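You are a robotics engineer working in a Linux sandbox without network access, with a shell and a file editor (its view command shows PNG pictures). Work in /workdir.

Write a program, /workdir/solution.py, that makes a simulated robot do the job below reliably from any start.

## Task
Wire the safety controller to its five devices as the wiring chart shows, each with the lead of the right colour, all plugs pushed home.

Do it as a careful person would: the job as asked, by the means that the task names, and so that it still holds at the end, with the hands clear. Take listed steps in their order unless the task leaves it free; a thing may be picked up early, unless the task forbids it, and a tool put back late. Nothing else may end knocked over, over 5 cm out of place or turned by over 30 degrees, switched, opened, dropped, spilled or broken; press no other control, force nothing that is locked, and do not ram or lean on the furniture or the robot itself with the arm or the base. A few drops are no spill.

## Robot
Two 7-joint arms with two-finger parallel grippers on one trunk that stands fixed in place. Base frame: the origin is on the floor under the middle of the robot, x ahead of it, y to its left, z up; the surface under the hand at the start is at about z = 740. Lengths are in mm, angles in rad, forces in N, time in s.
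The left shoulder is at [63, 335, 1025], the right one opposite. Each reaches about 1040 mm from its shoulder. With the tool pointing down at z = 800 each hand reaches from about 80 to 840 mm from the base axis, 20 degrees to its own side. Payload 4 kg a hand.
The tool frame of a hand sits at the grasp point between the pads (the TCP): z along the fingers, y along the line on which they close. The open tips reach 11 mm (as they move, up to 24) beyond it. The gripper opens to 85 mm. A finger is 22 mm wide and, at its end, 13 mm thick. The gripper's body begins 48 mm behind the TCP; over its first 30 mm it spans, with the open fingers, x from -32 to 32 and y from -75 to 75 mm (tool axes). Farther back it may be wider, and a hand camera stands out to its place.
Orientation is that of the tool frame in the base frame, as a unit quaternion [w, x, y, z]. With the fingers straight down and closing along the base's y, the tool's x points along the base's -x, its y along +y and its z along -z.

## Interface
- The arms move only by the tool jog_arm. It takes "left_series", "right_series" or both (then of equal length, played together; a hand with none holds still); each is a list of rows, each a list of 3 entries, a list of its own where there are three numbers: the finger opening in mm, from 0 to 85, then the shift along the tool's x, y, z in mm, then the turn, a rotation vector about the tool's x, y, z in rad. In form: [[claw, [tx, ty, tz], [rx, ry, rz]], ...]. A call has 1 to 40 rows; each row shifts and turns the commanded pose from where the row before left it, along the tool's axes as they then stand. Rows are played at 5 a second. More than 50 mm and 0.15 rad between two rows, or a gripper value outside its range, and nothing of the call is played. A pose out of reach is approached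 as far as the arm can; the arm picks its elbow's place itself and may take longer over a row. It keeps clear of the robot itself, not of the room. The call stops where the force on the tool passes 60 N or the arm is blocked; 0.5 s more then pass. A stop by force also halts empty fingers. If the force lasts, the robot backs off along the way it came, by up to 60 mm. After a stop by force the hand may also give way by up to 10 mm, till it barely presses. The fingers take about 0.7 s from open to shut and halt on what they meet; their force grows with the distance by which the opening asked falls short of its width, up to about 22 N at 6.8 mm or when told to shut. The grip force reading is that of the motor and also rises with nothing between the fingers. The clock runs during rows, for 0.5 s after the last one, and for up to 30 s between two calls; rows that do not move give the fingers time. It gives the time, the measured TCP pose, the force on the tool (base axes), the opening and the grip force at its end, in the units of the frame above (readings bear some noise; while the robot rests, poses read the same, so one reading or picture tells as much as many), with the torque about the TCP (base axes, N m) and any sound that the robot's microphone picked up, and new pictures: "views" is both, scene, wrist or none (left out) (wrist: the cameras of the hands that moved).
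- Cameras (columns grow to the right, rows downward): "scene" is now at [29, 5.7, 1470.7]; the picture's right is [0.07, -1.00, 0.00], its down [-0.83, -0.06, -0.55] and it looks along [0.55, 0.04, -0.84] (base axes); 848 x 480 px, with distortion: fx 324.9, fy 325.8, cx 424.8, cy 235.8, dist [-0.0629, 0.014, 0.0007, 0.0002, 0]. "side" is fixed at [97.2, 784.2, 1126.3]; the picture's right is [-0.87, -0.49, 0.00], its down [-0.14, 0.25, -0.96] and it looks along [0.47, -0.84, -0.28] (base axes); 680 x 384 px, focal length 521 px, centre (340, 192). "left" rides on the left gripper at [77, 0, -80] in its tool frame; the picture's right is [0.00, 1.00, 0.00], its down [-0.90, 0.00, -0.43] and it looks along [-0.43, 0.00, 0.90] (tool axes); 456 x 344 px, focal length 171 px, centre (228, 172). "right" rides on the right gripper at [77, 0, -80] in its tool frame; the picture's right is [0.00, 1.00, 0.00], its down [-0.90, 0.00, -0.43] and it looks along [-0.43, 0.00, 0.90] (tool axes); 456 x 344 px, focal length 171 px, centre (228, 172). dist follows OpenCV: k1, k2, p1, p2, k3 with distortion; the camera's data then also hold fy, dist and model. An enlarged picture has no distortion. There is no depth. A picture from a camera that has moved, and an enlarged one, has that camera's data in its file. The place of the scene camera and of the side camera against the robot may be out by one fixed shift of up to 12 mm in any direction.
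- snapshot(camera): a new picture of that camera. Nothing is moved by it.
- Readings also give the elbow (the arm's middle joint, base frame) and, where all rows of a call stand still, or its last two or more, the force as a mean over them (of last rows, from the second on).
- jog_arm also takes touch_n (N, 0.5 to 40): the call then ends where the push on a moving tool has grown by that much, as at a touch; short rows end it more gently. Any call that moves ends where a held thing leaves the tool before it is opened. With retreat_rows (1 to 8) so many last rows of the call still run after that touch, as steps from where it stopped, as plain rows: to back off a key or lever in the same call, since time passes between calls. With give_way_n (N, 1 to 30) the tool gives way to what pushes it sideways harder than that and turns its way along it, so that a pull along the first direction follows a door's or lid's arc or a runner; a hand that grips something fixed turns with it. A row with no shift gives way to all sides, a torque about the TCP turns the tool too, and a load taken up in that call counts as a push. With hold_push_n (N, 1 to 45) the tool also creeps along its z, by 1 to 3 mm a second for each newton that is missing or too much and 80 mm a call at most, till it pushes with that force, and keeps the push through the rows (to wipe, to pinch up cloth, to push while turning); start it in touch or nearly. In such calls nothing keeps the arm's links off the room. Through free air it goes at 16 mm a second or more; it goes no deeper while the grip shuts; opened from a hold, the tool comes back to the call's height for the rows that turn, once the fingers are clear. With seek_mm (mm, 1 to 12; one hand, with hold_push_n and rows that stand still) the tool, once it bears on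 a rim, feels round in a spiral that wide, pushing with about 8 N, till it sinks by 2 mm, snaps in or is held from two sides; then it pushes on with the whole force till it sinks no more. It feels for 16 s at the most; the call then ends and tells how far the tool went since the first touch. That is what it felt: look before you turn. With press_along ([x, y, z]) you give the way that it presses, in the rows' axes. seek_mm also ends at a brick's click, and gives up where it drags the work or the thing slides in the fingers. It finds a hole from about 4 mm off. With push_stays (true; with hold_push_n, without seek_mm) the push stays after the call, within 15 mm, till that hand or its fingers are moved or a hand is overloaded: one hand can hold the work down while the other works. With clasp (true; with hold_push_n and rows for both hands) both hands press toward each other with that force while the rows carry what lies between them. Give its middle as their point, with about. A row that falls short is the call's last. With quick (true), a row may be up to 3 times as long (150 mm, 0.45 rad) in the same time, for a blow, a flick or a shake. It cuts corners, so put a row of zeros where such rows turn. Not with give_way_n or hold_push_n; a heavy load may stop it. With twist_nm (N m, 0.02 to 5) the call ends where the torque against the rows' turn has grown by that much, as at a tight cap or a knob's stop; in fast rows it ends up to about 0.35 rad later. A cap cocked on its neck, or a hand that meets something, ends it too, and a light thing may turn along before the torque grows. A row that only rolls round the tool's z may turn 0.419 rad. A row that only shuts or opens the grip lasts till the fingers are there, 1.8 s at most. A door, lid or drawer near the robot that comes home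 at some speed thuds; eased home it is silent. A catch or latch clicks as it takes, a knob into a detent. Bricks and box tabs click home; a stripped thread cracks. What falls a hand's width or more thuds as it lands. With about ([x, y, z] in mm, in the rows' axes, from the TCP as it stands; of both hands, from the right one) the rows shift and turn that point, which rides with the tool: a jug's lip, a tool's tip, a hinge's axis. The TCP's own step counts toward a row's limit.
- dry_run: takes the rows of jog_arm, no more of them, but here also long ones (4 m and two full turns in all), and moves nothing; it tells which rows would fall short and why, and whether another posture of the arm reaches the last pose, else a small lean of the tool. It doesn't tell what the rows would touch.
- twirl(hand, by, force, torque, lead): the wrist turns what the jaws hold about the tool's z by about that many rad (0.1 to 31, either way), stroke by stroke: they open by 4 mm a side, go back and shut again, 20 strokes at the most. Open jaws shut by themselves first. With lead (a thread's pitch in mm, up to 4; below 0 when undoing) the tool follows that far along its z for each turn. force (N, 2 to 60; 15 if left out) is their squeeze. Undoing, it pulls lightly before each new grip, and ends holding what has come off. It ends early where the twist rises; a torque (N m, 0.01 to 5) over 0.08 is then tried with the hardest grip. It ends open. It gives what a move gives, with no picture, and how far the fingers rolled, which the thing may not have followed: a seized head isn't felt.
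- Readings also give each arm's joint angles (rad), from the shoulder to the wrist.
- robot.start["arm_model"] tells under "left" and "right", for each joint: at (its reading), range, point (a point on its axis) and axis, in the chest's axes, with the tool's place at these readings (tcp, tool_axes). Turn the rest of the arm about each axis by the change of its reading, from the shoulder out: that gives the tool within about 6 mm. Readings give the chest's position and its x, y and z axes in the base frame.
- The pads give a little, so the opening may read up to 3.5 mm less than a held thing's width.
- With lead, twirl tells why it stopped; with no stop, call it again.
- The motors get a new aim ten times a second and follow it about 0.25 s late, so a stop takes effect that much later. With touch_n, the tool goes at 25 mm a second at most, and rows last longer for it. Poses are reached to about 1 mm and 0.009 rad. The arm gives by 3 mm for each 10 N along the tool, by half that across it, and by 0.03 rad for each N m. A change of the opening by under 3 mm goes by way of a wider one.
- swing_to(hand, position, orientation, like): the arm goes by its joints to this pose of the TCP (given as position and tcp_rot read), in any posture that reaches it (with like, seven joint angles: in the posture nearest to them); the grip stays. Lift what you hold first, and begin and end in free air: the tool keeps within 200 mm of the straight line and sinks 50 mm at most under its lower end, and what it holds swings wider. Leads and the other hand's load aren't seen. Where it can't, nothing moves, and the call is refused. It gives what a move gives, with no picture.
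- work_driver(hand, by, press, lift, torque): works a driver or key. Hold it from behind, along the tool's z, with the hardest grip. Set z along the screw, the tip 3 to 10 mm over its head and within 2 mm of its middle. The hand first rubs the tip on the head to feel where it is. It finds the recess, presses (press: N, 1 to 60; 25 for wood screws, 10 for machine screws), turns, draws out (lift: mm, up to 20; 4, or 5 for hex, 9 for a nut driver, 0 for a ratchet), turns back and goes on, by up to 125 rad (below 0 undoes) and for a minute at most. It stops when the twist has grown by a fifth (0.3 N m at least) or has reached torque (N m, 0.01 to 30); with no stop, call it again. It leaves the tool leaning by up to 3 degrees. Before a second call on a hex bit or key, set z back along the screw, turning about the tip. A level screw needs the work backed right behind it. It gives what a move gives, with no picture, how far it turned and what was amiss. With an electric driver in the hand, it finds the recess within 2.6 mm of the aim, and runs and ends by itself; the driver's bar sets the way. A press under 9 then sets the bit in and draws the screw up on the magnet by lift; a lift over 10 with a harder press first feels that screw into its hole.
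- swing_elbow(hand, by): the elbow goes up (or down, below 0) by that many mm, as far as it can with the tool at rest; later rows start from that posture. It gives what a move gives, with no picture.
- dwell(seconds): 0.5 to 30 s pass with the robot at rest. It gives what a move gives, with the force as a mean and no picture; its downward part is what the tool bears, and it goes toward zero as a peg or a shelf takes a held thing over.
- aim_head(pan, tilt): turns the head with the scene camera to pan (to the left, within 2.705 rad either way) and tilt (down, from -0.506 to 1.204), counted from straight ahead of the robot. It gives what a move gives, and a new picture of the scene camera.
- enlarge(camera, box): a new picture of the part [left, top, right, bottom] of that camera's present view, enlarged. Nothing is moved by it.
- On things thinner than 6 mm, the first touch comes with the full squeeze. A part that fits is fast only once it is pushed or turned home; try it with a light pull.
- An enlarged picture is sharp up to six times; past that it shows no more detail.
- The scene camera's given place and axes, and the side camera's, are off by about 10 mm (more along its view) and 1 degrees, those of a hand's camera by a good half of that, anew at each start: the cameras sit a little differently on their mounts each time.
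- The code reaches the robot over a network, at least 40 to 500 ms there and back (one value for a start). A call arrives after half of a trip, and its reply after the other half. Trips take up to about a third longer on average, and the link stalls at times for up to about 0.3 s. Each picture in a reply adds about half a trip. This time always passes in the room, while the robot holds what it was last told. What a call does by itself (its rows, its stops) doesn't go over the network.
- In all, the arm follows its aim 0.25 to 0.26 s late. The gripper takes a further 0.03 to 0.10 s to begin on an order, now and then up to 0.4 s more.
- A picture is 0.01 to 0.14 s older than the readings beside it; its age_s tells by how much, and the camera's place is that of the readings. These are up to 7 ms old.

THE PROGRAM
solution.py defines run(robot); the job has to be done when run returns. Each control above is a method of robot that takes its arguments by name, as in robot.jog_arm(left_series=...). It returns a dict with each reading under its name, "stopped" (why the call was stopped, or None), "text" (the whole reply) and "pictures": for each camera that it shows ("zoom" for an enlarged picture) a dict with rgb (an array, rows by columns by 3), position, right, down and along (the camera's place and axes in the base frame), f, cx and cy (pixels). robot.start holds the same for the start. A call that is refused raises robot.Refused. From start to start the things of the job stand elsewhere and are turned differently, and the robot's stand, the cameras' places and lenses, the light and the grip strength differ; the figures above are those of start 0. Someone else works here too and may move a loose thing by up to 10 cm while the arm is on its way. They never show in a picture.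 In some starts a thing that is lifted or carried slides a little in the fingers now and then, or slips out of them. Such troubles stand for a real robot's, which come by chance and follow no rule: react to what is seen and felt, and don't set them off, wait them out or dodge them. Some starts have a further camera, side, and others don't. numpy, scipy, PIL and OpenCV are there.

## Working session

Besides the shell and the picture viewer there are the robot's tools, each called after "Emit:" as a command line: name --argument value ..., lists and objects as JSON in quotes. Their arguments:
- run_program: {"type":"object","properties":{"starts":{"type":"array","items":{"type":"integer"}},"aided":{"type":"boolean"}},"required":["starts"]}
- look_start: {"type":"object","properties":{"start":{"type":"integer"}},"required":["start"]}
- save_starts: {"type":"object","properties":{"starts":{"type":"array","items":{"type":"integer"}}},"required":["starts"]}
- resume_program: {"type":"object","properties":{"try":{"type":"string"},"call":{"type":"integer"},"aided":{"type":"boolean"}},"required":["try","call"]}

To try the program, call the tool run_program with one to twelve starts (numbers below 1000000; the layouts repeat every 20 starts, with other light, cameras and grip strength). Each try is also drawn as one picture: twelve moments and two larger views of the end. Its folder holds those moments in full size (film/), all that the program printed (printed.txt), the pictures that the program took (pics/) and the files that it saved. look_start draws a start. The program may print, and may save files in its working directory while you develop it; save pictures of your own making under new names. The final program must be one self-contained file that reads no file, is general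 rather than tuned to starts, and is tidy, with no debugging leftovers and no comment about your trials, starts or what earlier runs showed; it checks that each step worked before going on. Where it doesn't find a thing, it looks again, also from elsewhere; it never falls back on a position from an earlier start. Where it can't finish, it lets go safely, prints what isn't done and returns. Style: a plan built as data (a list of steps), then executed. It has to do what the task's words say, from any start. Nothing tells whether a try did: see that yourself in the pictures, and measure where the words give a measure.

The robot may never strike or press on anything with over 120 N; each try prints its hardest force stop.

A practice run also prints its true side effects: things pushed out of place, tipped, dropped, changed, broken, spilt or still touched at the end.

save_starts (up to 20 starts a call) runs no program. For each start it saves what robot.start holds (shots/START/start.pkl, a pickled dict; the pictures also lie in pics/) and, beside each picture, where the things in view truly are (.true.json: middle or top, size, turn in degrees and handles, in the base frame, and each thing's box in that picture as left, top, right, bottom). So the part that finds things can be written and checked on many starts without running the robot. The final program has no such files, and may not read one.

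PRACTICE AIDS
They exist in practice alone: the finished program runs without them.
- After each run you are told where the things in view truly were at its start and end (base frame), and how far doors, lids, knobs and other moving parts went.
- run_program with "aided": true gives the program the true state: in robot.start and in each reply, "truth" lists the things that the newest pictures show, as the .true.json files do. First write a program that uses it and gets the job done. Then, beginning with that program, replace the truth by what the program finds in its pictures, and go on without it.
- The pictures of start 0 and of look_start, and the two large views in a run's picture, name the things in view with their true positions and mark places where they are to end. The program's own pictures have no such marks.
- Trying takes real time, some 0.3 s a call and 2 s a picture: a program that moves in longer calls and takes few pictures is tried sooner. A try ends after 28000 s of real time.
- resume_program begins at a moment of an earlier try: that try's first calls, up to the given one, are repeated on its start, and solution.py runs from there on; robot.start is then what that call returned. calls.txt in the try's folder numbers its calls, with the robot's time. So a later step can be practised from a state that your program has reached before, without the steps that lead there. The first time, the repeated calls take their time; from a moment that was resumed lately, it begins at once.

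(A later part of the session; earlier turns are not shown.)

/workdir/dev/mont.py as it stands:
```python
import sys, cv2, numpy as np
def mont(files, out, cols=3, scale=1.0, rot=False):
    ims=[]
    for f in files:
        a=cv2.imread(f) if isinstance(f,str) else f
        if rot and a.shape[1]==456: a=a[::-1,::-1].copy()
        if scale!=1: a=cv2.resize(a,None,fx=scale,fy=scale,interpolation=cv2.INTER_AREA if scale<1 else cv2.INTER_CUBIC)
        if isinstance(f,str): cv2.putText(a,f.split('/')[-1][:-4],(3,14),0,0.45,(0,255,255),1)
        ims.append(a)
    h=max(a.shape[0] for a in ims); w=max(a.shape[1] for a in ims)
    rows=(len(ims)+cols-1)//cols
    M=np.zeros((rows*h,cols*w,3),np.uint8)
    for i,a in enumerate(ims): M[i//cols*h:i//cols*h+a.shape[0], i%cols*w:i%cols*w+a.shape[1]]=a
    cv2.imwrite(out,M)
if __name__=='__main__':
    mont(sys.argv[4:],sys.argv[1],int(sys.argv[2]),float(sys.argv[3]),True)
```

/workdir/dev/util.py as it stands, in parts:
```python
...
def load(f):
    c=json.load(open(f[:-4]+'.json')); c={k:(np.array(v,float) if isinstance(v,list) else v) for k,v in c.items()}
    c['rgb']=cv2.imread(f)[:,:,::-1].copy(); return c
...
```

```bash
cd /workdir; for d in $(ls -d runs/* | tail -4); do echo $d; cut -c1-170 $d/printed.txt | sed 's/got.*rot err/ /'; done | grep -v " go "
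```

```text
runs/005_start0
    left [0.574, 0.405, 1.143, 1.459, -0.368, 1.508, -2.583] [209.8, 248.4, 1405.3] 0.0 []
    left [-1.421, 0.735, -2.093, 1.655, 0.644, 1.847, 3.032] [88.9, 606.5, 1342.8] 17.0 []
None  [ 330.2  430.1 1120.3]
    right [0.717, 0.243, -0.002, 1.288, 0.0, 1.611, 2.424] [140.4, -269.2, 1434.1] 0.0 []
    right [-1.431, 0.73, -2.094, 1.66, 0.642, 1.838, 3.04] [85.5, -606.3, 1342.5] 23.2 []
None  [ 329.8 -430.1 1119.7]
C [651.13884498 130.54618355 790.        ]
    left [-0.241, 0.552, -0.897, 2.066, 1.332, 0.665, 1.569] [267.0, 391.4, 1386.0] 28.4 ["left joints allow a turn about the tool's z of: [1.571, -6.283]"]
    left [-0.637, 1.075, -1.319, 1.803, 1.285, 0.977, 2.588] [348.0, 554.9, 1229.6] 30.4 ["left joints allow a turn about the tool's z of: [0.524, -6.283]"]
    left [-0.054, 0.96, -1.025, 1.6, 1.223, 1.161, 1.342] [400.3, 357.8, 1269.6] 33.1 ["left joints allow a turn about the tool's z of: [1.745, -6.109]"]
    left [-0.19, 0.929, -0.881, 2.164, 2.143, 0.958, 0.923] [387.0, 402.5, 1280.6] 35.1 ["left joints allow a turn about the tool's z of: [3.316, -4.712]"]
    left [-0.271, 1.007, -1.059, 1.522, 1.016, 1.119, 2.145] [395.7, 431.8, 1252.7] 37.4 ["left joints allow a turn about the tool's z of: [1.047, -6.283]"]
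    left [-0.36, 0.85, -0.969, 1.958, 1.281, 0.791, 1.785] [347.6, 445.6, 1302.9] 38.5 ["left joints allow a turn about the tool's z of: [1.222, -6.283]"]
    left [-1.415, 0.754, -2.114, 1.665, 0.654, 1.854, 3.012] [90.8, 616.1, 1336.0] 42.5 ["left joints allow a turn about the tool's z of: [0.175, -6.283]"]
    right [0.26, 0.749, -0.876, 1.703, 1.257, 0.993, 1.447] [334.8, -265.5, 1334.8] 46.1 ["right joints allow a turn about the tool's z of: [6.283, -1.571]"]
    right [-0.117, 0.99, -1.091, 1.614, 1.178, 0.922, 2.358] [405.6, -376.3, 1259.6] 48.0 ["right joints allow a turn about the tool's z of: [6.283, -0.698]"]
    right [0.447, 1.061, -0.801, 1.103, 1.035, 1.278, 1.407] [390.7, -176.1, 1235.1] 50.9 ["right joints allow a turn about the tool's z of: [5.411, -1.745]"]
    right [0.443, 0.892, -0.557, 1.794, 1.733, 0.85, 0.958] [357.8, -198.2, 1288.1] 52.8 ["right joints allow a turn about the tool's z of: [4.538, -2.094]"]
    right [0.199, 1.07, -0.909, 1.176, 0.909, 1.206, 2.042] [421.1, -265.9, 1232.1] 54.9 ["right joints allow a turn about the tool's z of: [6.109, -1.047]"]
    right [0.082, 0.857, -0.808, 1.751, 1.122, 0.833, 1.677] [374.3, -312.6, 1303.8] 56.2 ["right joints allow a turn about the tool's z of: [6.283, -1.396]"]
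    right [-1.415, 0.75, -2.112, 1.662, 0.654, 1.852, 3.012] [92.0, -613.6, 1336.5] 60.7 ["right joints allow a turn about the tool's z of: [6.283, -0.175]"]
runs/005_start15
    left [2.318, -0.728, 1.484, 1.609, 0.724, 1.599, 2.302] [253.1, 525.9, 1342.1] 0.0 []
    left [-1.426, 0.726, -2.087, 1.655, 0.641, 1.841, 3.039] [84.6, 605.1, 1345.3] 10.3 []
None  [ 330.5  430.1 1120.4]
    right [-0.045, 0.326, -0.705, 1.412, 0.209, 1.48, 2.491] [192.9, -344.9, 1424.3] 0.0 []
    right [-1.429, 0.731, -2.096, 1.658, 0.644, 1.843, 3.035] [86.5, -606.2, 1340.8] 14.7 []
None  [ 329.6 -430.2 1120.1]
C [630.50823981  80.0694303  790.        ]
    left [-0.045, 0.534, -0.838, 2.053, 1.292, 0.705, 1.468] [265.5, 347.1, 1387.1] 20.1 ["left joints allow a turn about the tool's z of: [1.571, -6.283]"]
    left [-0.511, 0.986, -1.227, 1.845, 1.243, 0.887, 2.473] [358.7, 507.1, 1262.6] 22.0 ["left joints allow a turn about the tool's z of: [0.698, -6.283]"]
    left [0.099, 0.925, -0.92, 1.564, 1.136, 1.127, 1.306] [392.8, 301.6, 1285.3] 24.7 ["left joints allow a turn about the tool's z of: [1.745, -5.934]"]
    left [0.075, 0.841, -0.691, 2.145, 2.077, 0.878, 0.77] [369.4, 315.4, 1309.8] 26.7 ["left joints allow a turn about the tool's z of: [3.491, -4.538]"]
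    left [-0.145, 0.958, -0.979, 1.538, 0.951, 1.066, 2.07] [397.6, 387.6, 1270.6] 29.1 ["left joints allow a turn about the tool's z of: [1.047, -6.283]"]
    left [-0.166, 0.782, -0.845, 1.962, 1.197, 0.724, 1.707] [347.5, 384.4, 1326.9] 30.8 ["left joints allow a turn about the tool's z of: [1.396, -6.283]"]
    left [-1.422, 0.749, -2.105, 1.662, 0.654, 1.847, 3.021] [87.5, 612.6, 1336.7] 34.9 ["left joints allow a turn about the tool's z of: [0.175, -6.283]"]
    right [0.176, 0.665, -0.869, 1.869, 1.274, 0.908, 1.393] [313.8, -292.0, 1357.5] 38.2 ["right joints allow a turn about the tool's z of: [6.283, -1.745]"]
    right [-0.286, 1.009, -1.211, 1.758, 1.274, 0.949, 2.313] [392.6, -436.5, 1254.0] 40.2 ["right joints allow a turn about the tool's z of: [6.283, -0.698]"]
    right [0.298, 1.014, -0.918, 1.34, 1.126, 1.244, 1.293] [401.7, -233.7, 1252.3] 42.9 ["right joints allow a turn about the tool's z of: [5.76, -1.745]"]
    right [0.295, 0.883, -0.681, 1.965, 1.873, 0.927, 0.853] [372.3, -244.7, 1297.2] 44.9 ["right joints allow a turn about the tool's z of: [4.538, -2.269]"]
    right [0.059, 1.021, -0.979, 1.377, 0.965, 1.154, 1.976] [412.5, -316.4, 1250.7] 47.2 ["right joints allow a turn about the tool's z of: [6.283, -1.222]"]
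    right [-0.07, 0.826, -0.883, 1.895, 1.208, 0.805, 1.63] [364.0, -359.9, 1314.6] 48.6 ["right joints allow a turn about the tool's z of: [6.283, -1.396]"]
    right [-1.391, 0.773, -2.128, 1.658, 0.67, 1.876, 2.983] [97.9, -617.1, 1330.6] 53.2 ["right joints allow a turn about the tool's z of: [6.283, -0.175]"]
runs/005_start6
    left [0.394, 0.403, -0.284, 1.297, 0.112, 1.456, 2.471] [213.7, 272.1, 1411.3] 0.0 []
    left [-1.429, 0.726, -2.084, 1.656, 0.639, 1.838, 3.042] [85.4, 604.5, 1341.9] 5.4 []
None  [ 330.2  430.6 1119.8]
    right [0.496, 0.576, 1.143, 1.388, -0.522, 1.497, -2.525] [269.9, -226.0, 1374.1] 0.0 []
    right [-1.424, 0.731, -2.091, 1.656, 0.642, 1.843, 3.035] [84.2, -604.9, 1342.2] 22.1 []
None  [ 330.2 -430.1 1119.9]
C [681.55438314 -72.87339082 790.        ]
    left [0.271, 0.808, -0.874, 1.592, 1.255, 1.025, 1.522] [352.8, 254.6, 1318.5] 27.3 ["left joints allow a turn about the tool's z of: [1.571, -6.283]"]
    left [-0.099, 1.066, -1.136, 1.494, 1.206, 0.995, 2.421] [425.2, 375.0, 1232.1] 29.2 ["left joints allow a turn about the tool's z of: [0.698, -6.283]"]
    left [0.457, 1.14, -0.846, 0.942, 1.084, 1.344, 1.487] [403.5, 166.9, 1204.8] 31.8 ["left joints allow a turn about the tool's z of: [1.571, -5.411]"]
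    left [0.396, 0.956, -0.625, 1.691, 1.728, 0.888, 1.058] [381.4, 205.8, 1271.1] 33.6 ["left joints allow a turn about the tool's z of: [1.92, -4.189]"]
    left [0.227, 1.145, -0.96, 1.012, 0.958, 1.29, 2.101] [433.2, 250.7, 1203.9] 35.6 ["left joints allow a turn about the tool's z of: [1.047, -5.934]"]
    left [0.162, 0.974, -0.873, 1.531, 1.126, 0.977, 1.724] [403.4, 281.1, 1265.3] 36.9 ["left joints allow a turn about the tool's z of: [1.396, -6.283]"]
    left [-1.407, 0.766, -2.122, 1.653, 0.661, 1.871, 3.004] [93.1, 614.6, 1334.0] 41.5 ["left joints allow a turn about the tool's z of: [0.175, -6.283]"]
    right [-0.323, 0.621, -0.96, 2.005, 1.351, 0.705, 1.642] [285.7, -412.9, 1370.6] 44.4 ["right joints allow a turn about the tool's z of: [6.283, -1.396]"]
    right [-0.646, 1.145, -1.367, 1.7, 1.292, 1.058, 2.684] [359.7, -567.9, 1201.5] 46.3 ["right joints allow a turn about the tool's z of: [6.283, -0.349]"]
    right [-0.093, 1.026, -1.08, 1.506, 1.265, 1.223, 1.431] [414.1, -373.3, 1249.1] 48.9 ["right joints allow a turn about the tool's z of: [6.109, -1.571]"]
    right [-0.244, 0.956, -0.892, 2.086, 2.135, 0.915, 1.031] [389.9, -419.3, 1268.8] 50.7 ["right joints allow a turn about the tool's z of: [4.887, -3.316]"]
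    right [-0.276, 1.047, -1.063, 1.417, 1.018, 1.159, 2.224] [404.8, -437.5, 1241.5] 52.9 ["right joints allow a turn about the tool's z of: [6.283, -0.873]"]
    right [-0.504, 0.906, -1.014, 1.888, 1.274, 0.824, 1.962] [340.7, -494.0, 1290.2] 54.9 ["right joints allow a turn about the tool's z of: [6.283, -1.047]"]
    right [-1.45, 0.717, -2.087, 1.662, 0.63, 1.82, 3.063] [76.3, -600.8, 1344.7] 59.0 ["right joints allow a turn about the tool's z of: [6.283, -0.175]"]
runs/005_start8
    left [0.188, 0.368, -0.517, 1.264, 0.178, 1.553, 2.463] [205.2, 307.9, 1418.7] 0.0 []
    left [-1.429, 0.733, -2.096, 1.66, 0.642, 1.841, 3.037] [82.4, 606.3, 1342.3] 4.9 []
None  [ 329.6  430.1 1119.3]
    right [2.128, -0.597, 1.426, 1.534, 0.593, 1.681, 2.485] [190.7, -523.2, 1374.8] 0.0 []
    right [-1.433, 0.728, -2.094, 1.66, 0.642, 1.838, 3.042] [81.5, -605.6, 1342.6] 14.6 []
None  [ 329.9 -429.7 1120.5]
C [651.49932054 -45.55354913 790.        ]
    left [0.237, 0.728, -0.862, 1.738, 1.257, 0.962, 1.44] [330.3, 272.9, 1341.7] 19.5 ["left joints allow a turn about the tool's z of: [1.571, -6.283]"]
    left [-0.175, 1.031, -1.164, 1.627, 1.234, 0.967, 2.36] [409.9, 399.8, 1245.3] 21.3 ["left joints allow a turn about the tool's z of: [0.698, -6.283]"]
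    left [0.391, 1.063, -0.873, 1.164, 1.101, 1.288, 1.367] [402.7, 199.8, 1233.7] 23.9 ["left joints allow a turn about the tool's z of: [1.745, -5.585]"]
    left [0.354, 0.915, -0.656, 1.831, 1.798, 0.911, 0.949] [374.0, 221.1, 1285.5] 25.6 ["left joints allow a turn about the tool's z of: [2.094, -4.538]"]
    left [0.148, 1.08, -0.972, 1.211, 0.965, 1.222, 2.018] [425.9, 286.5, 1228.7] 27.7 ["left joints allow a turn about the tool's z of: [1.047, -6.109]"]
    left [0.106, 0.911, -0.88, 1.688, 1.157, 0.92, 1.641] [387.4, 301.2, 1287.9] 28.8 ["left joints allow a turn about the tool's z of: [1.396, -6.283]"]
    left [-1.417, 0.768, -2.129, 1.674, 0.66, 1.861, 2.997] [89.0, 617.3, 1331.4] 33.1 ["left joints allow a turn about the tool's z of: [0.175, -6.283]"]
    right [-0.204, 0.574, -0.915, 2.032, 1.312, 0.71, 1.571] [275.6, -380.9, 1380.4] 35.9 ["right joints allow a turn about the tool's z of: [6.283, -1.571]"]
    right [-0.6, 1.082, -1.325, 1.791, 1.293, 0.995, 2.564] [358.5, -545.3, 1229.1] 37.8 ["right joints allow a turn about the tool's z of: [6.283, -0.524]"]
    right [-0.028, 0.984, -1.045, 1.571, 1.236, 1.19, 1.332] [407.8, -346.9, 1261.2] 40.4 ["right joints allow a turn about the tool's z of: [6.109, -1.745]"]
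    right [-0.127, 0.908, -0.84, 2.142, 2.115, 0.932, 0.901] [385.2, -378.8, 1286.1] 42.2 ["right joints allow a turn about the tool's z of: [4.712, -3.491]"]
    right [-0.246, 1.021, -1.079, 1.508, 1.033, 1.136, 2.114] [402.0, -425.3, 1250.0] 44.4 ["right joints allow a turn about the tool's z of: [6.283, -1.047]"]
    right [-0.464, 0.864, -1.023, 1.984, 1.306, 0.803, 1.82] [338.1, -479.2, 1303.7] 45.6 ["right joints allow a turn about the tool's z of: [6.283, -1.222]"]
    right [-1.408, 0.756, -2.112, 1.658, 0.658, 1.857, 3.011] [91.4, -613.6, 1335.9] 49.1 ["right joints allow a turn about the tool's z of: [6.283, -0.175]"]
```

```bash
cd /workdir; python3 -c "
import sys; sys.path.insert(0,'dev')
from mont import mont
import pickle,cv2
d=pickle.load(open('runs/005_start15/data.pkl','rb'))
b=lambda c:c['rgb'][:,:,::-1].copy()
for k in ('rail','chart','leadsL','leadsR'): print(k,d[k]['rgb'].shape,d[k]['f'])
mont([b(d[k]) for k in ('rail','chart','leadsL','leadsR')],'v/a.png',2)
mont([b(c) for c in d['left']+d['right'][:1]+d['right'][3:]],'v/b.png',4,1,True)
"
```

```text
rail (482, 848, 3) 1076.3
chart (482, 848, 3) 1175.6
leadsL (482, 848, 3) 1365.8
leadsR (482, 848, 3) 1375.4
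```

View /workdir/v/a.png

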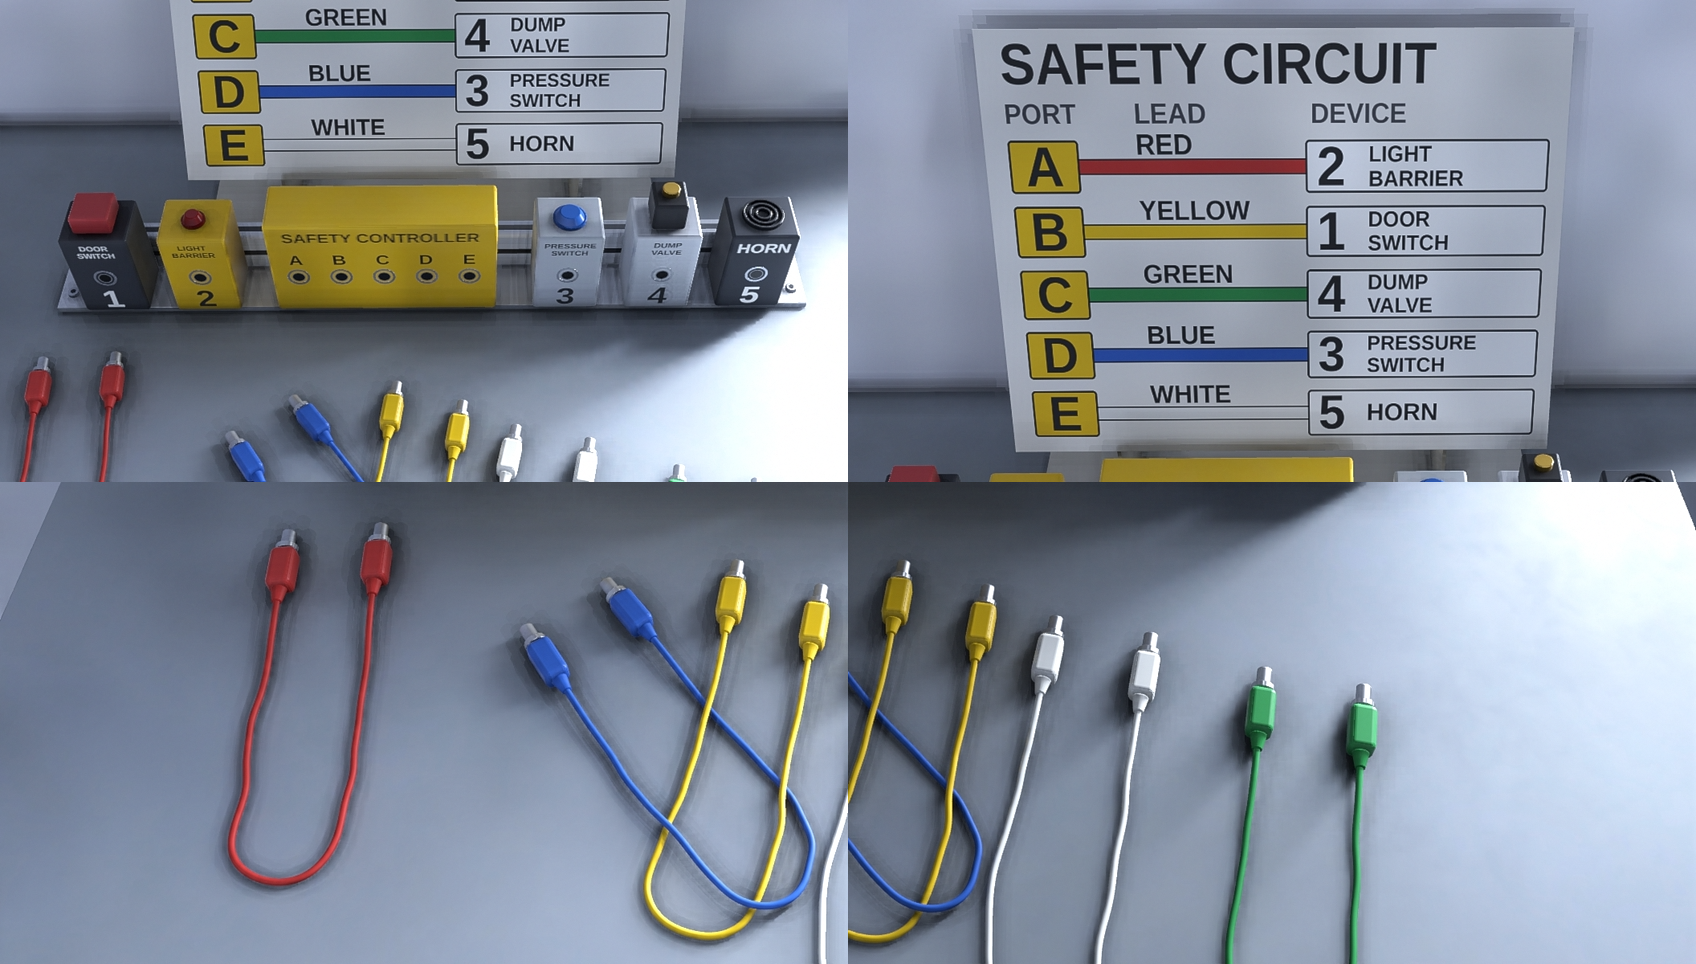

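View /workdir/v/b.png

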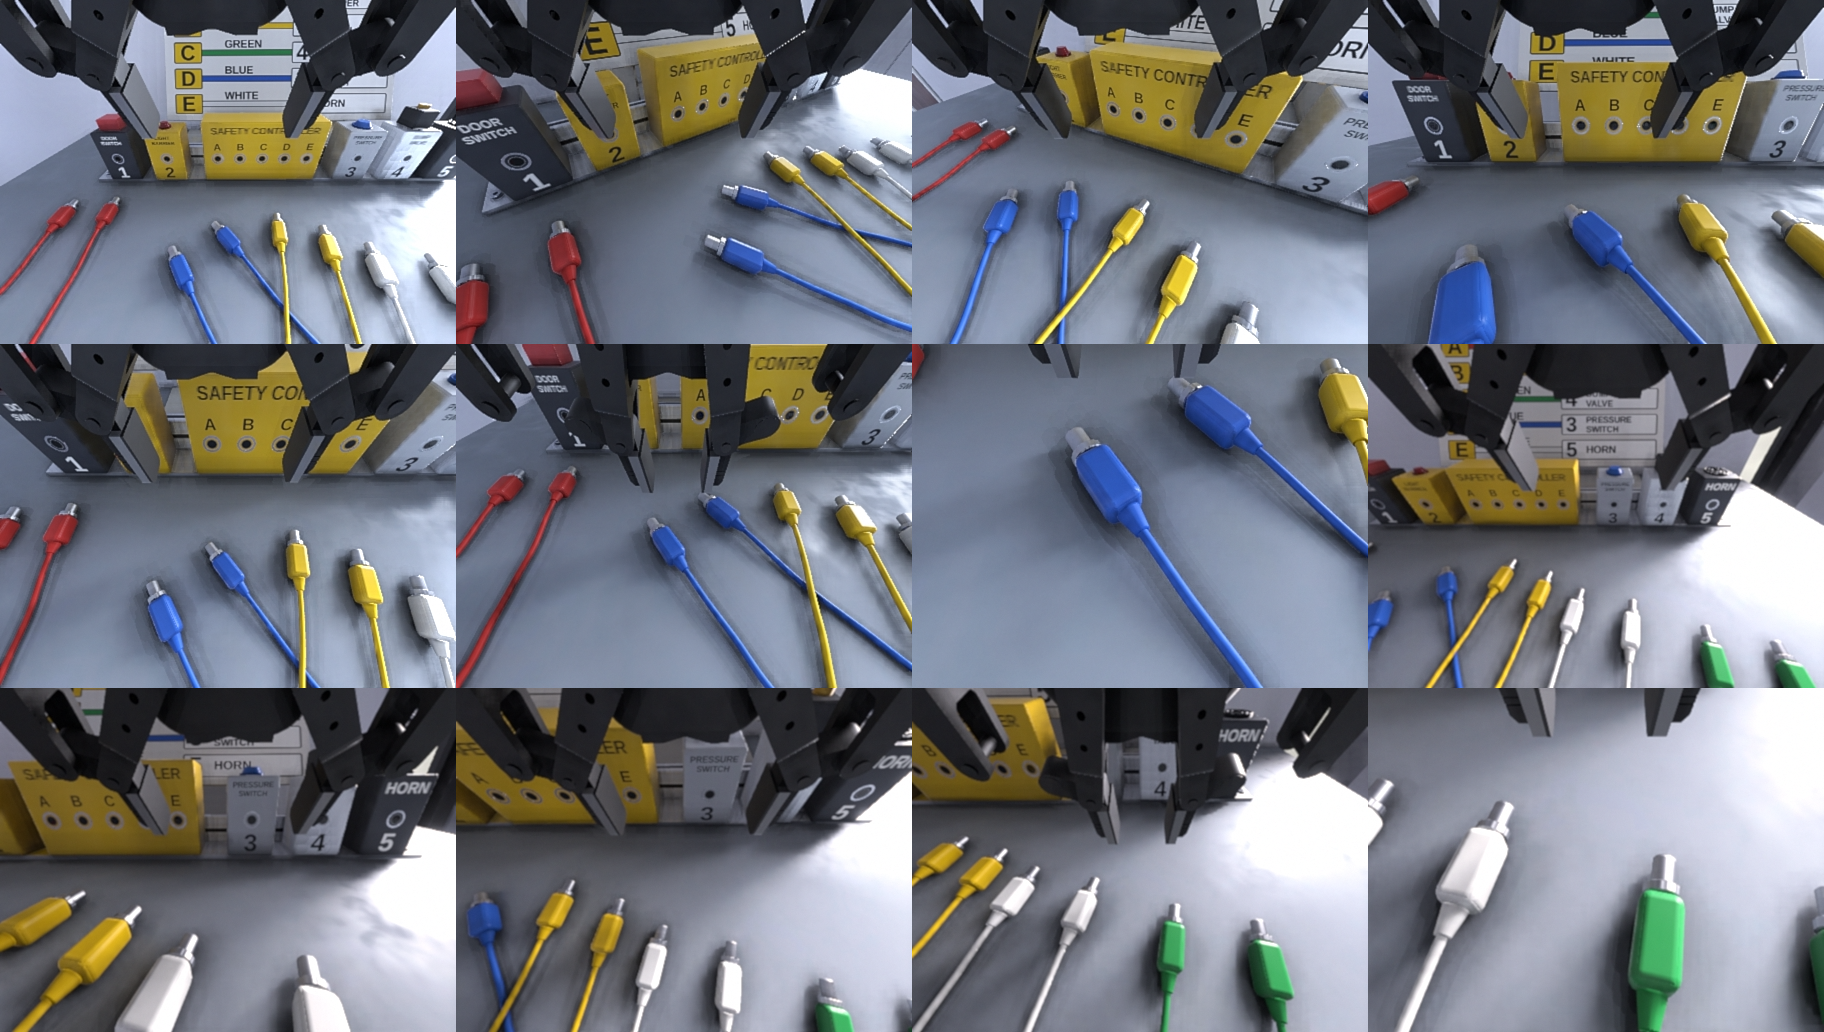

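```bash
cd /workdir; cat > dev/t1.py <<'EOF'
import pickle, cv2, numpy as np, sys
from scipy.spatial.transform import Rotation as Rot
from scipy.optimize import least_squares
OFF=np.array([235,155,72,36,0,-36,-72,-155,-235,-315.])
def rv(v): return Rot.from_rotvec(v).as_matrix()
def camof(c,m=np.zeros(7)):
    A=np.column_stack([c['right'],c['down'],c['along']])
    return c['position']+A@m[:3], A@rv(m[3:6]), c['f']*(1+m[6])
def proj(c,P,m):
    p,A,f=camof(c,m); d=(P-p)@A
    return d[...,:2]/d[...,2:]*f+[c['cx'],c['cy']]
def face(r,y,z): 
    y=np.asarray(y,float); z=np.asarray(z,float)
    return np.stack([r[0]-np.sin(r[3])*y, r[1]+np.cos(r[3])*y, r[2]+z+0*y],-1)
def rect(c,m,r,y0,y1,z0,z1,s=3):
    Y,Z=np.meshgrid(np.arange(y1,y0,-1/s),np.arange(z1,z0,-1/s))
    uv=(proj(c,face(r,Y,Z),m)-.5).astype(np.float32)
    return cv2.remap(c['rgb'],uv[...,0],uv[...,1],cv2.INTER_CUBIC)
if __name__=='__main__':
    d=pickle.load(open('runs/005_start15/data.pkl','rb'))
    r=np.array([*d['C'],0])
    ims=[rect(c,np.zeros(7),r,-350,270,-50,30,2) for c in [d['rail']]+d['left'][:3]+d['right'][:4]]
    cv2.imwrite('v/a.png',np.vstack(ims)[:,:,::-1])
EOF
python3 dev/t1.py
```

```text
(no output)
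```

View /workdir/v/a.png

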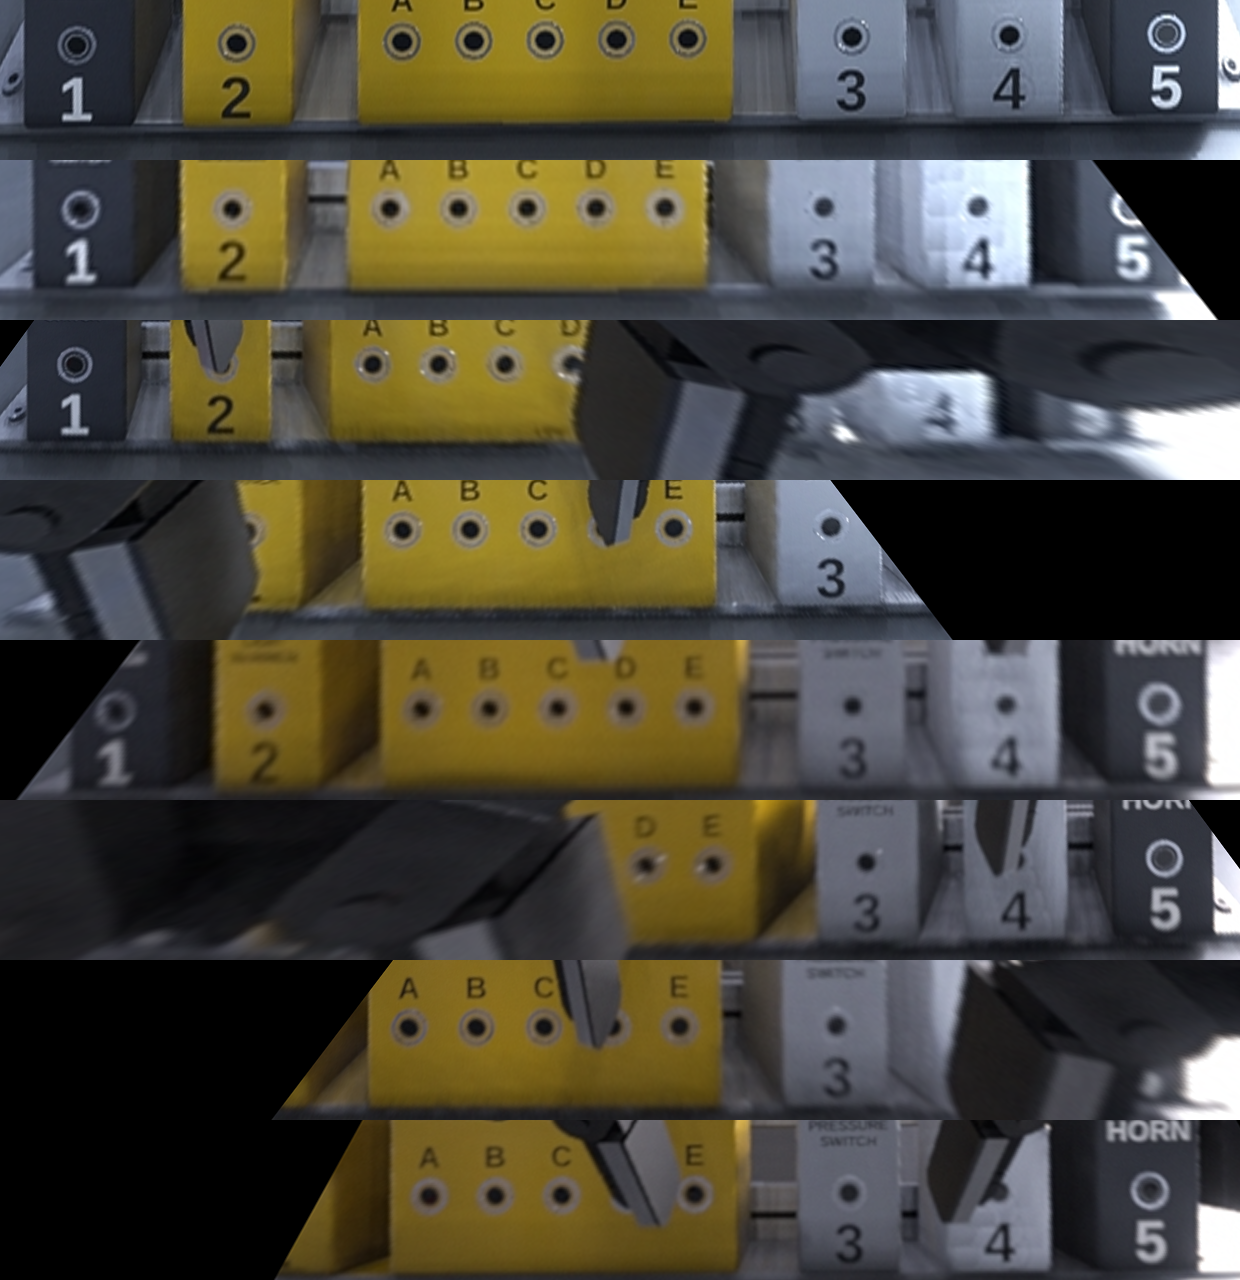

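```bash
cd /workdir; cat > dev/t1.py <<'EOF'
import pickle, cv2, numpy as np, sys
from scipy.spatial.transform import Rotation as Rot
from scipy.optimize import least_squares
np.set_printoptions(suppress=True,precision=2,linewidth=170)
OFF=np.array([235,155,72,36,0,-36,-72,-155,-235,-315.])
def rv(v): return Rot.from_rotvec(v).as_matrix()
def camof(c,m=np.zeros(7)):
    A=np.column_stack([c['right'],c['down'],c['along']])
    return c['position']+A@m[:3], A@rv(m[3:6]), c['f']*(1+m[6])
def proj(c,P,m):
    p,A,f=camof(c,m); d=(P-p)@A
    return d[...,:2]/d[...,2:]*f+[c['cx'],c['cy']]
def face(r,y,z): 
    y=np.asarray(y,float); z=np.asarray(z,float)
    return np.stack([r[0]-np.sin(r[3])*y, r[1]+np.cos(r[3])*y, r[2]+z+0*y],-1)
S=3
def kern(R,f):
    g=np.arange(-int(R*S),int(R*S)+1)/S; r=np.hypot(*np.meshgrid(g,g)); return cv2.GaussianBlur(f(r).astype(np.float32),(0,0),.6*S,borderType=cv2.BORDER_REPLICATE)
DISC=kern(6,lambda r:r>4.2); RING=kern(10,lambda r:(r>6.3)&(r<8.7))
def score(c,m,r,ys,zs):
    pad=10*S
    y=ys[0]-np.arange(-pad,round((ys[0]-ys[1])*S)+pad+1)/S; z=zs[0]-np.arange(-pad,round((zs[0]-zs[1])*S)+pad+1)/S
    uv=(proj(c,face(r,*np.meshgrid(y,z)),m)-.5).astype(np.float32)
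    g=cv2.remap(c['rgb'][...,:2].mean(2).astype(np.float32),uv[...,0],uv[...,1],cv2.INTER_CUBIC)
    a=cv2.matchTemplate(g,DISC,cv2.TM_CCOEFF_NORMED)[4*S:-4*S,4*S:-4*S]; b=cv2.matchTemplate(g,RING,cv2.TM_CCOEFF_NORMED)
    return a,b,y[pad:-pad],z[pad:-pad]
def peak(s):
    i,j=np.unravel_index(s[1:-1,1:-1].argmax(),s[1:-1,1:-1].shape); i+=1;j+=1
    f=lambda a,b,c:np.clip(.5*(a-c)/min(a-2*b+c,-1e-6),-.5,.5)
    return s[i,j],i+f(*s[i-1:i+2,j]),j+f(*s[i,j-1:j+2])
def detect(c,m,r,rad,shift=(0,0)):
    out=[]
    for k,o in enumerate(OFF):
        u,v=proj(c,face(r,o,0),m); h,w=c['rgb'].shape[:2]
        if not(12<u<w-12 and 12<v<h-12): continue
        a,b,y,z=score(c,m,r,(o+shift[0]+rad,o+shift[0]-rad),(shift[1]+rad,shift[1]-rad))
        s,i,j=peak(b if k in(0,9) else a)
        if s>(.7 if k in (0,9) else .8): out.append((k,proj(c,face(r,y[0]-j/S,z[0]-i/S),m),s))
    return out
def pattern(c,m,r):
    a,b,y,z=score(c,m,r,(72+30,-72-30),(35,-35))
    n=60*S+1; t=sum(np.clip(a[:,i*36*S:i*36*S+n],0,1)**3 for i in range(5))
    s,i,j=peak(t); return (30-j/S,35-i/S),s
def solve(obs,x0,ff=False,free=False):
    def res(x):
        r=x[:4]; out=[]
        for cam,c,det in obs:
            m=x[4+7*cam:11+7*cam]
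            for k,uv,s in det:
                P=face(r,OFF[k]+x[25+k],0); out+=list((proj(c,P,m)-uv)/c['f']*np.linalg.norm(P-c['position'])/(.3 if cam else .6))
        out+=list(x[4:11]/[10,10,10,.017,.017,.017,1e-5])
        for cam in (1,2): out+=list(x[4+7*cam:11+7*cam]/[6,6,6,.01,.01,.01,.02 if ff else 1e-5])
        out+=list(x[25:]/np.where(OFF==0,1e-3,3 if free else 1e-3)); out+=[(x[2]-790)/20,x[3]/.1]
        return np.array(out)
    s=least_squares(res,x0,loss='soft_l1',x_scale='jac'); return s.x,s.fun
for st in (0,6,8,15):
    d=pickle.load(open(f'runs/005_start{st}/data.pkl','rb'))
    x=np.zeros(35); x[:3]=d['C']
    views=[(0,d['rail'])]+[(1,c) for c in d['left'][:5]]+[(2,c) for c in d['right'][:5]]
    obs=[]
    for cam,c in views:
        m=x[4+7*cam:11+7*cam]
        sh,s=pattern(c,m,x[:4]) if cam not in [o[0] for o in obs] else ((0,0),0)
        obs.append((cam,c,detect(c,m,x[:4],9,sh))); x,f=solve(obs,x)
    obs=[(cam,c,detect(c,x[4+7*cam:11+7*cam],x[:4],3)) for cam,c in views]
    print(st,[''.join(str(k) for k,_,_ in o[2]) for o in obs])
    for ff,free in ((0,0),(1,0),(0,1)):
        x2,f=solve(obs,x,ff,free); k=[1,1,1,57.3,57.3,57.3,100]
        print('  rail',x2[:4]*[1,1,1,57.3],'L',x2[11:18]*k,'R',x2[18:25]*k,'rms',np.sqrt(np.mean(f[:-33]**2)).round(2),np.abs(f[:-33]).max().round(1))
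    print('  off',x2[25:],'head',x2[4:11]*k)
EOF
time python3 dev/t1.py
```

```text
0 ['12345678', '12345678', '1234', '234567', '123567', '2367', '12345678', '678', '234567', '2345678', '234678']
  rail [642.64 130.23 789.2    0.1 ] L [ 5.31 -3.85 -7.89  0.49  0.    0.09  0.  ] R [ 0.59 -1.36 -4.58  0.5  -0.09 -0.41 -0.  ] rms 0.69 3.9
  rail [642.62 130.21 789.15   0.1 ] L [ 5.32 -3.9  -7.88  0.49 -0.    0.1   0.01] R [ 0.73 -1.41 -4.2   0.51 -0.13 -0.4  -0.24] rms 0.68 3.8
  rail [642.61 130.19 789.08   0.08] L [ 5.32 -4.18 -8.23  0.45  0.01  0.09 -0.  ] R [ 0.27 -1.55 -4.7   0.5  -0.05 -0.4  -0.  ] rms 0.64 3.6
  off [-0.    0.28  0.2   0.07  0.   -0.1  -0.24 -0.25 -0.12  0.  ] head [ -1.67   4.24 -10.04  -0.65  -0.04   0.54  -0.  ]
6 ['12345678', '12345678', '2345', '23467', '23467', '23467', '12345678', '567', '23467', '2346', '23467']
  rail [692.17 -70.18 789.53  -0.  ] L [  1.1   -2.08 -21.72   0.    -0.05  -0.35  -0.  ] R [-1.54  0.54 -6.31  0.08 -0.02 -0.28 -0.  ] rms 0.65 2.5
  rail [692.11 -70.21 789.37   0.  ] L [  0.87  -2.23 -20.99   0.01   0.    -0.36  -0.36] R [-1.56  0.46 -6.04  0.1  -0.03 -0.29 -0.1 ] rms 0.63 2.3
  rail [692.2  -70.13 789.46  -0.03] L [  1.29  -2.28 -21.96  -0.02  -0.06  -0.34  -0.  ] R [-1.73  0.35 -6.48  0.07  0.   -0.27 -0.  ] rms 0.64 2.5
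  off [-0.    0.36  0.18  0.05 -0.   -0.08 -0.1  -0.23 -0.16  0.  ] head [-0.12  0.43 -7.2   0.02 -0.3   0.36 -0.  ]
8 ['12345678', '12345678', '12345', '1236', '12367', '12367', '12345678', '345678', '23567', '235678', '2567']
  rail [692.77 -69.52 789.26  -0.15] L [-1.86 -4.11  2.43  0.31 -0.72 -0.06 -0.  ] R [-1.82 -1.36  6.   -0.38 -0.4   0.11  0.  ] rms 0.62 1.7
  rail [692.75 -69.52 789.2   -0.16] L [-1.95 -4.15  2.66  0.32 -0.7  -0.06 -0.13] R [-1.81 -1.4   6.06 -0.37 -0.4   0.12 -0.02] rms 0.62 1.7
  rail [692.76 -69.61 789.31  -0.18] L [-2.39 -4.13  2.18  0.32 -0.63 -0.08 -0.  ] R [-2.11 -1.1   6.28 -0.35 -0.34  0.11  0.  ] rms 0.59 1.8
  off [-0.    0.1  -0.1  -0.1  -0.   -0.09 -0.16  0.19  0.37  0.  ] head [ 5.67 -4.27 -5.    0.95  0.96 -0.34 -0.  ]
15 ['12345678', '12345678', '234', '23467', '2367', '23467', '12345678', '567', '23467', '23467', '23467']
  rail [642.48  80.5  789.03   0.1 ] L [-5.46 -0.76  0.82 -0.24  0.41  0.06 -0.  ] R [-0.66  4.59 -3.9  -0.69  0.75  0.26  0.  ] rms 0.81 3.7
  rail [642.46  80.51 788.92   0.1 ] L [-5.54 -0.83  1.21 -0.23  0.44  0.06 -0.19] R [-0.69  4.51 -3.89 -0.69  0.76  0.26  0.03] rms 0.81 3.6
  rail [642.48  80.46 789.08   0.14] L [-5.53 -0.62  1.   -0.22  0.41  0.05 -0.  ] R [-0.46  4.73 -3.82 -0.69  0.72  0.25  0.  ] rms 0.8 3.8
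  off [ 0.   -0.29 -0.1   0.01 -0.    0.1   0.1   0.14  0.04  0.  ] head [-5.59 -0.76  7.99  0.07  0.21  0.3   0.  ]
real	1m26.527s
user	1m24.241s
sys	0m0.396s
```

```bash
cd /workdir; cat > dev/t2.py <<'EOF'
import re
exec(open('dev/t1.py').read().split('for st in (0,6,8,15)')[0])
d=pickle.load(open(f'runs/005_start15/data.pkl','rb'))
r=np.array([642.48,80.5,789.03,.1/57.3]); k=np.array([1,1,1,57.3,57.3,57.3,100])
L=np.array([-5.46,-0.76,0.82,-0.24,0.41,0.06,0])/k; R=np.array([-0.66,4.59,-3.9,-0.69,0.75,0.26,0])/k; H=np.array([-5.59,-0.76,7.99,0.07,0.21,0.3,0])/k
print(np.arange(0,12,.75))
for c,m,ks in ((d['left'][1],L,(0,2)),(d['left'][3],L,(0,2)),(d['right'][1],R,(7,9)),(d['right'][3],R,(9,)),(d['rail'],H,(0,2,9))):
  for kk in ks:
    t=np.linspace(0,6.28,40)[:,None]; rr=np.arange(0,12,.75)[None]
    uv=(proj(c,face(r,OFF[kk]+rr*np.cos(t),rr*np.sin(t)),m)-.5).astype(np.float32)
    g=cv2.remap(c['rgb'][...,:2].mean(2).astype(np.float32),uv[...,0],uv[...,1],cv2.INTER_CUBIC)
    a,b,_,_=score(c,m,r,(OFF[kk]+3,OFF[kk]-3),(3,-3))
    print(kk,g.mean(0).round(),np.round(peak(a),2),np.round(peak(b),2))
EOF
python3 dev/t2.py
```

```text
[ 0.    0.75  1.5   2.25  3.    3.75  4.5   5.25  6.    6.75  7.5   8.25  9.    9.75 10.5  11.25]
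0 [ 19.  19.  19.  18.  18.  25.  48.  59.  50.  54.  82. 105. 100.  67.  43.  39.] [ 0.78  8.17 10.97] [ 0.55  8.41 11.14]
2 [ 25.  24.  22.  19.  19.  31.  58.  91. 116. 124. 118. 110. 113. 122. 126. 126.] [0.94 8.36 9.11] [0.31 8.19 9.36]
0 [ 37.  37.  38.  38.  38.  46.  58.  64.  65.  82. 114. 136. 125.  90.  58.  44.] [ 0.63  9.84 10.46] [ 0.63  8.   11.62]
2 [ 34.  34.  33.  30.  25.  30.  58.  95. 119. 129. 136. 142. 139. 131. 126. 127.] [0.92 8.1  8.5 ] [0.46 9.45 8.64]
7 [ 21.  21.  20.  21.  29.  43.  61.  79.  92. 100. 103. 104. 104. 104. 104. 103.] [0.96 8.26 8.82] [0.37 7.89 9.16]
9 [ 56.  56.  56.  55.  55.  59.  68.  75.  72.  90. 135. 163. 156. 114.  70.  52.] [0.57 9.62 9.19] [0.64 7.89 7.98]
9 [ 44.  44.  41.  40.  43.  51.  61.  67.  74.  96. 126. 144. 138. 111.  78.  57.] [0.75 6.61 9.09] [0.66 9.79 9.19]
0 [18. 18. 18. 17. 14. 17. 46. 77. 57. 38. 64. 92. 89. 58. 37. 37.] [0.83 9.62 8.56] [0.49 5.87 9.83]
2 [ 17.  17.  18.  17.  14.  14.  41.  92. 123. 125. 102.  79.  88. 116. 126. 126.] [0.9  8.78 9.31] [ 0.19 10.29  5.62]
9 [ 69.  69.  68.  66.  65.  68.  88. 104.  86.  90. 146. 189. 177. 120.  72.  59.] [0.51 8.51 7.46] [0.55 6.6  8.05]
```

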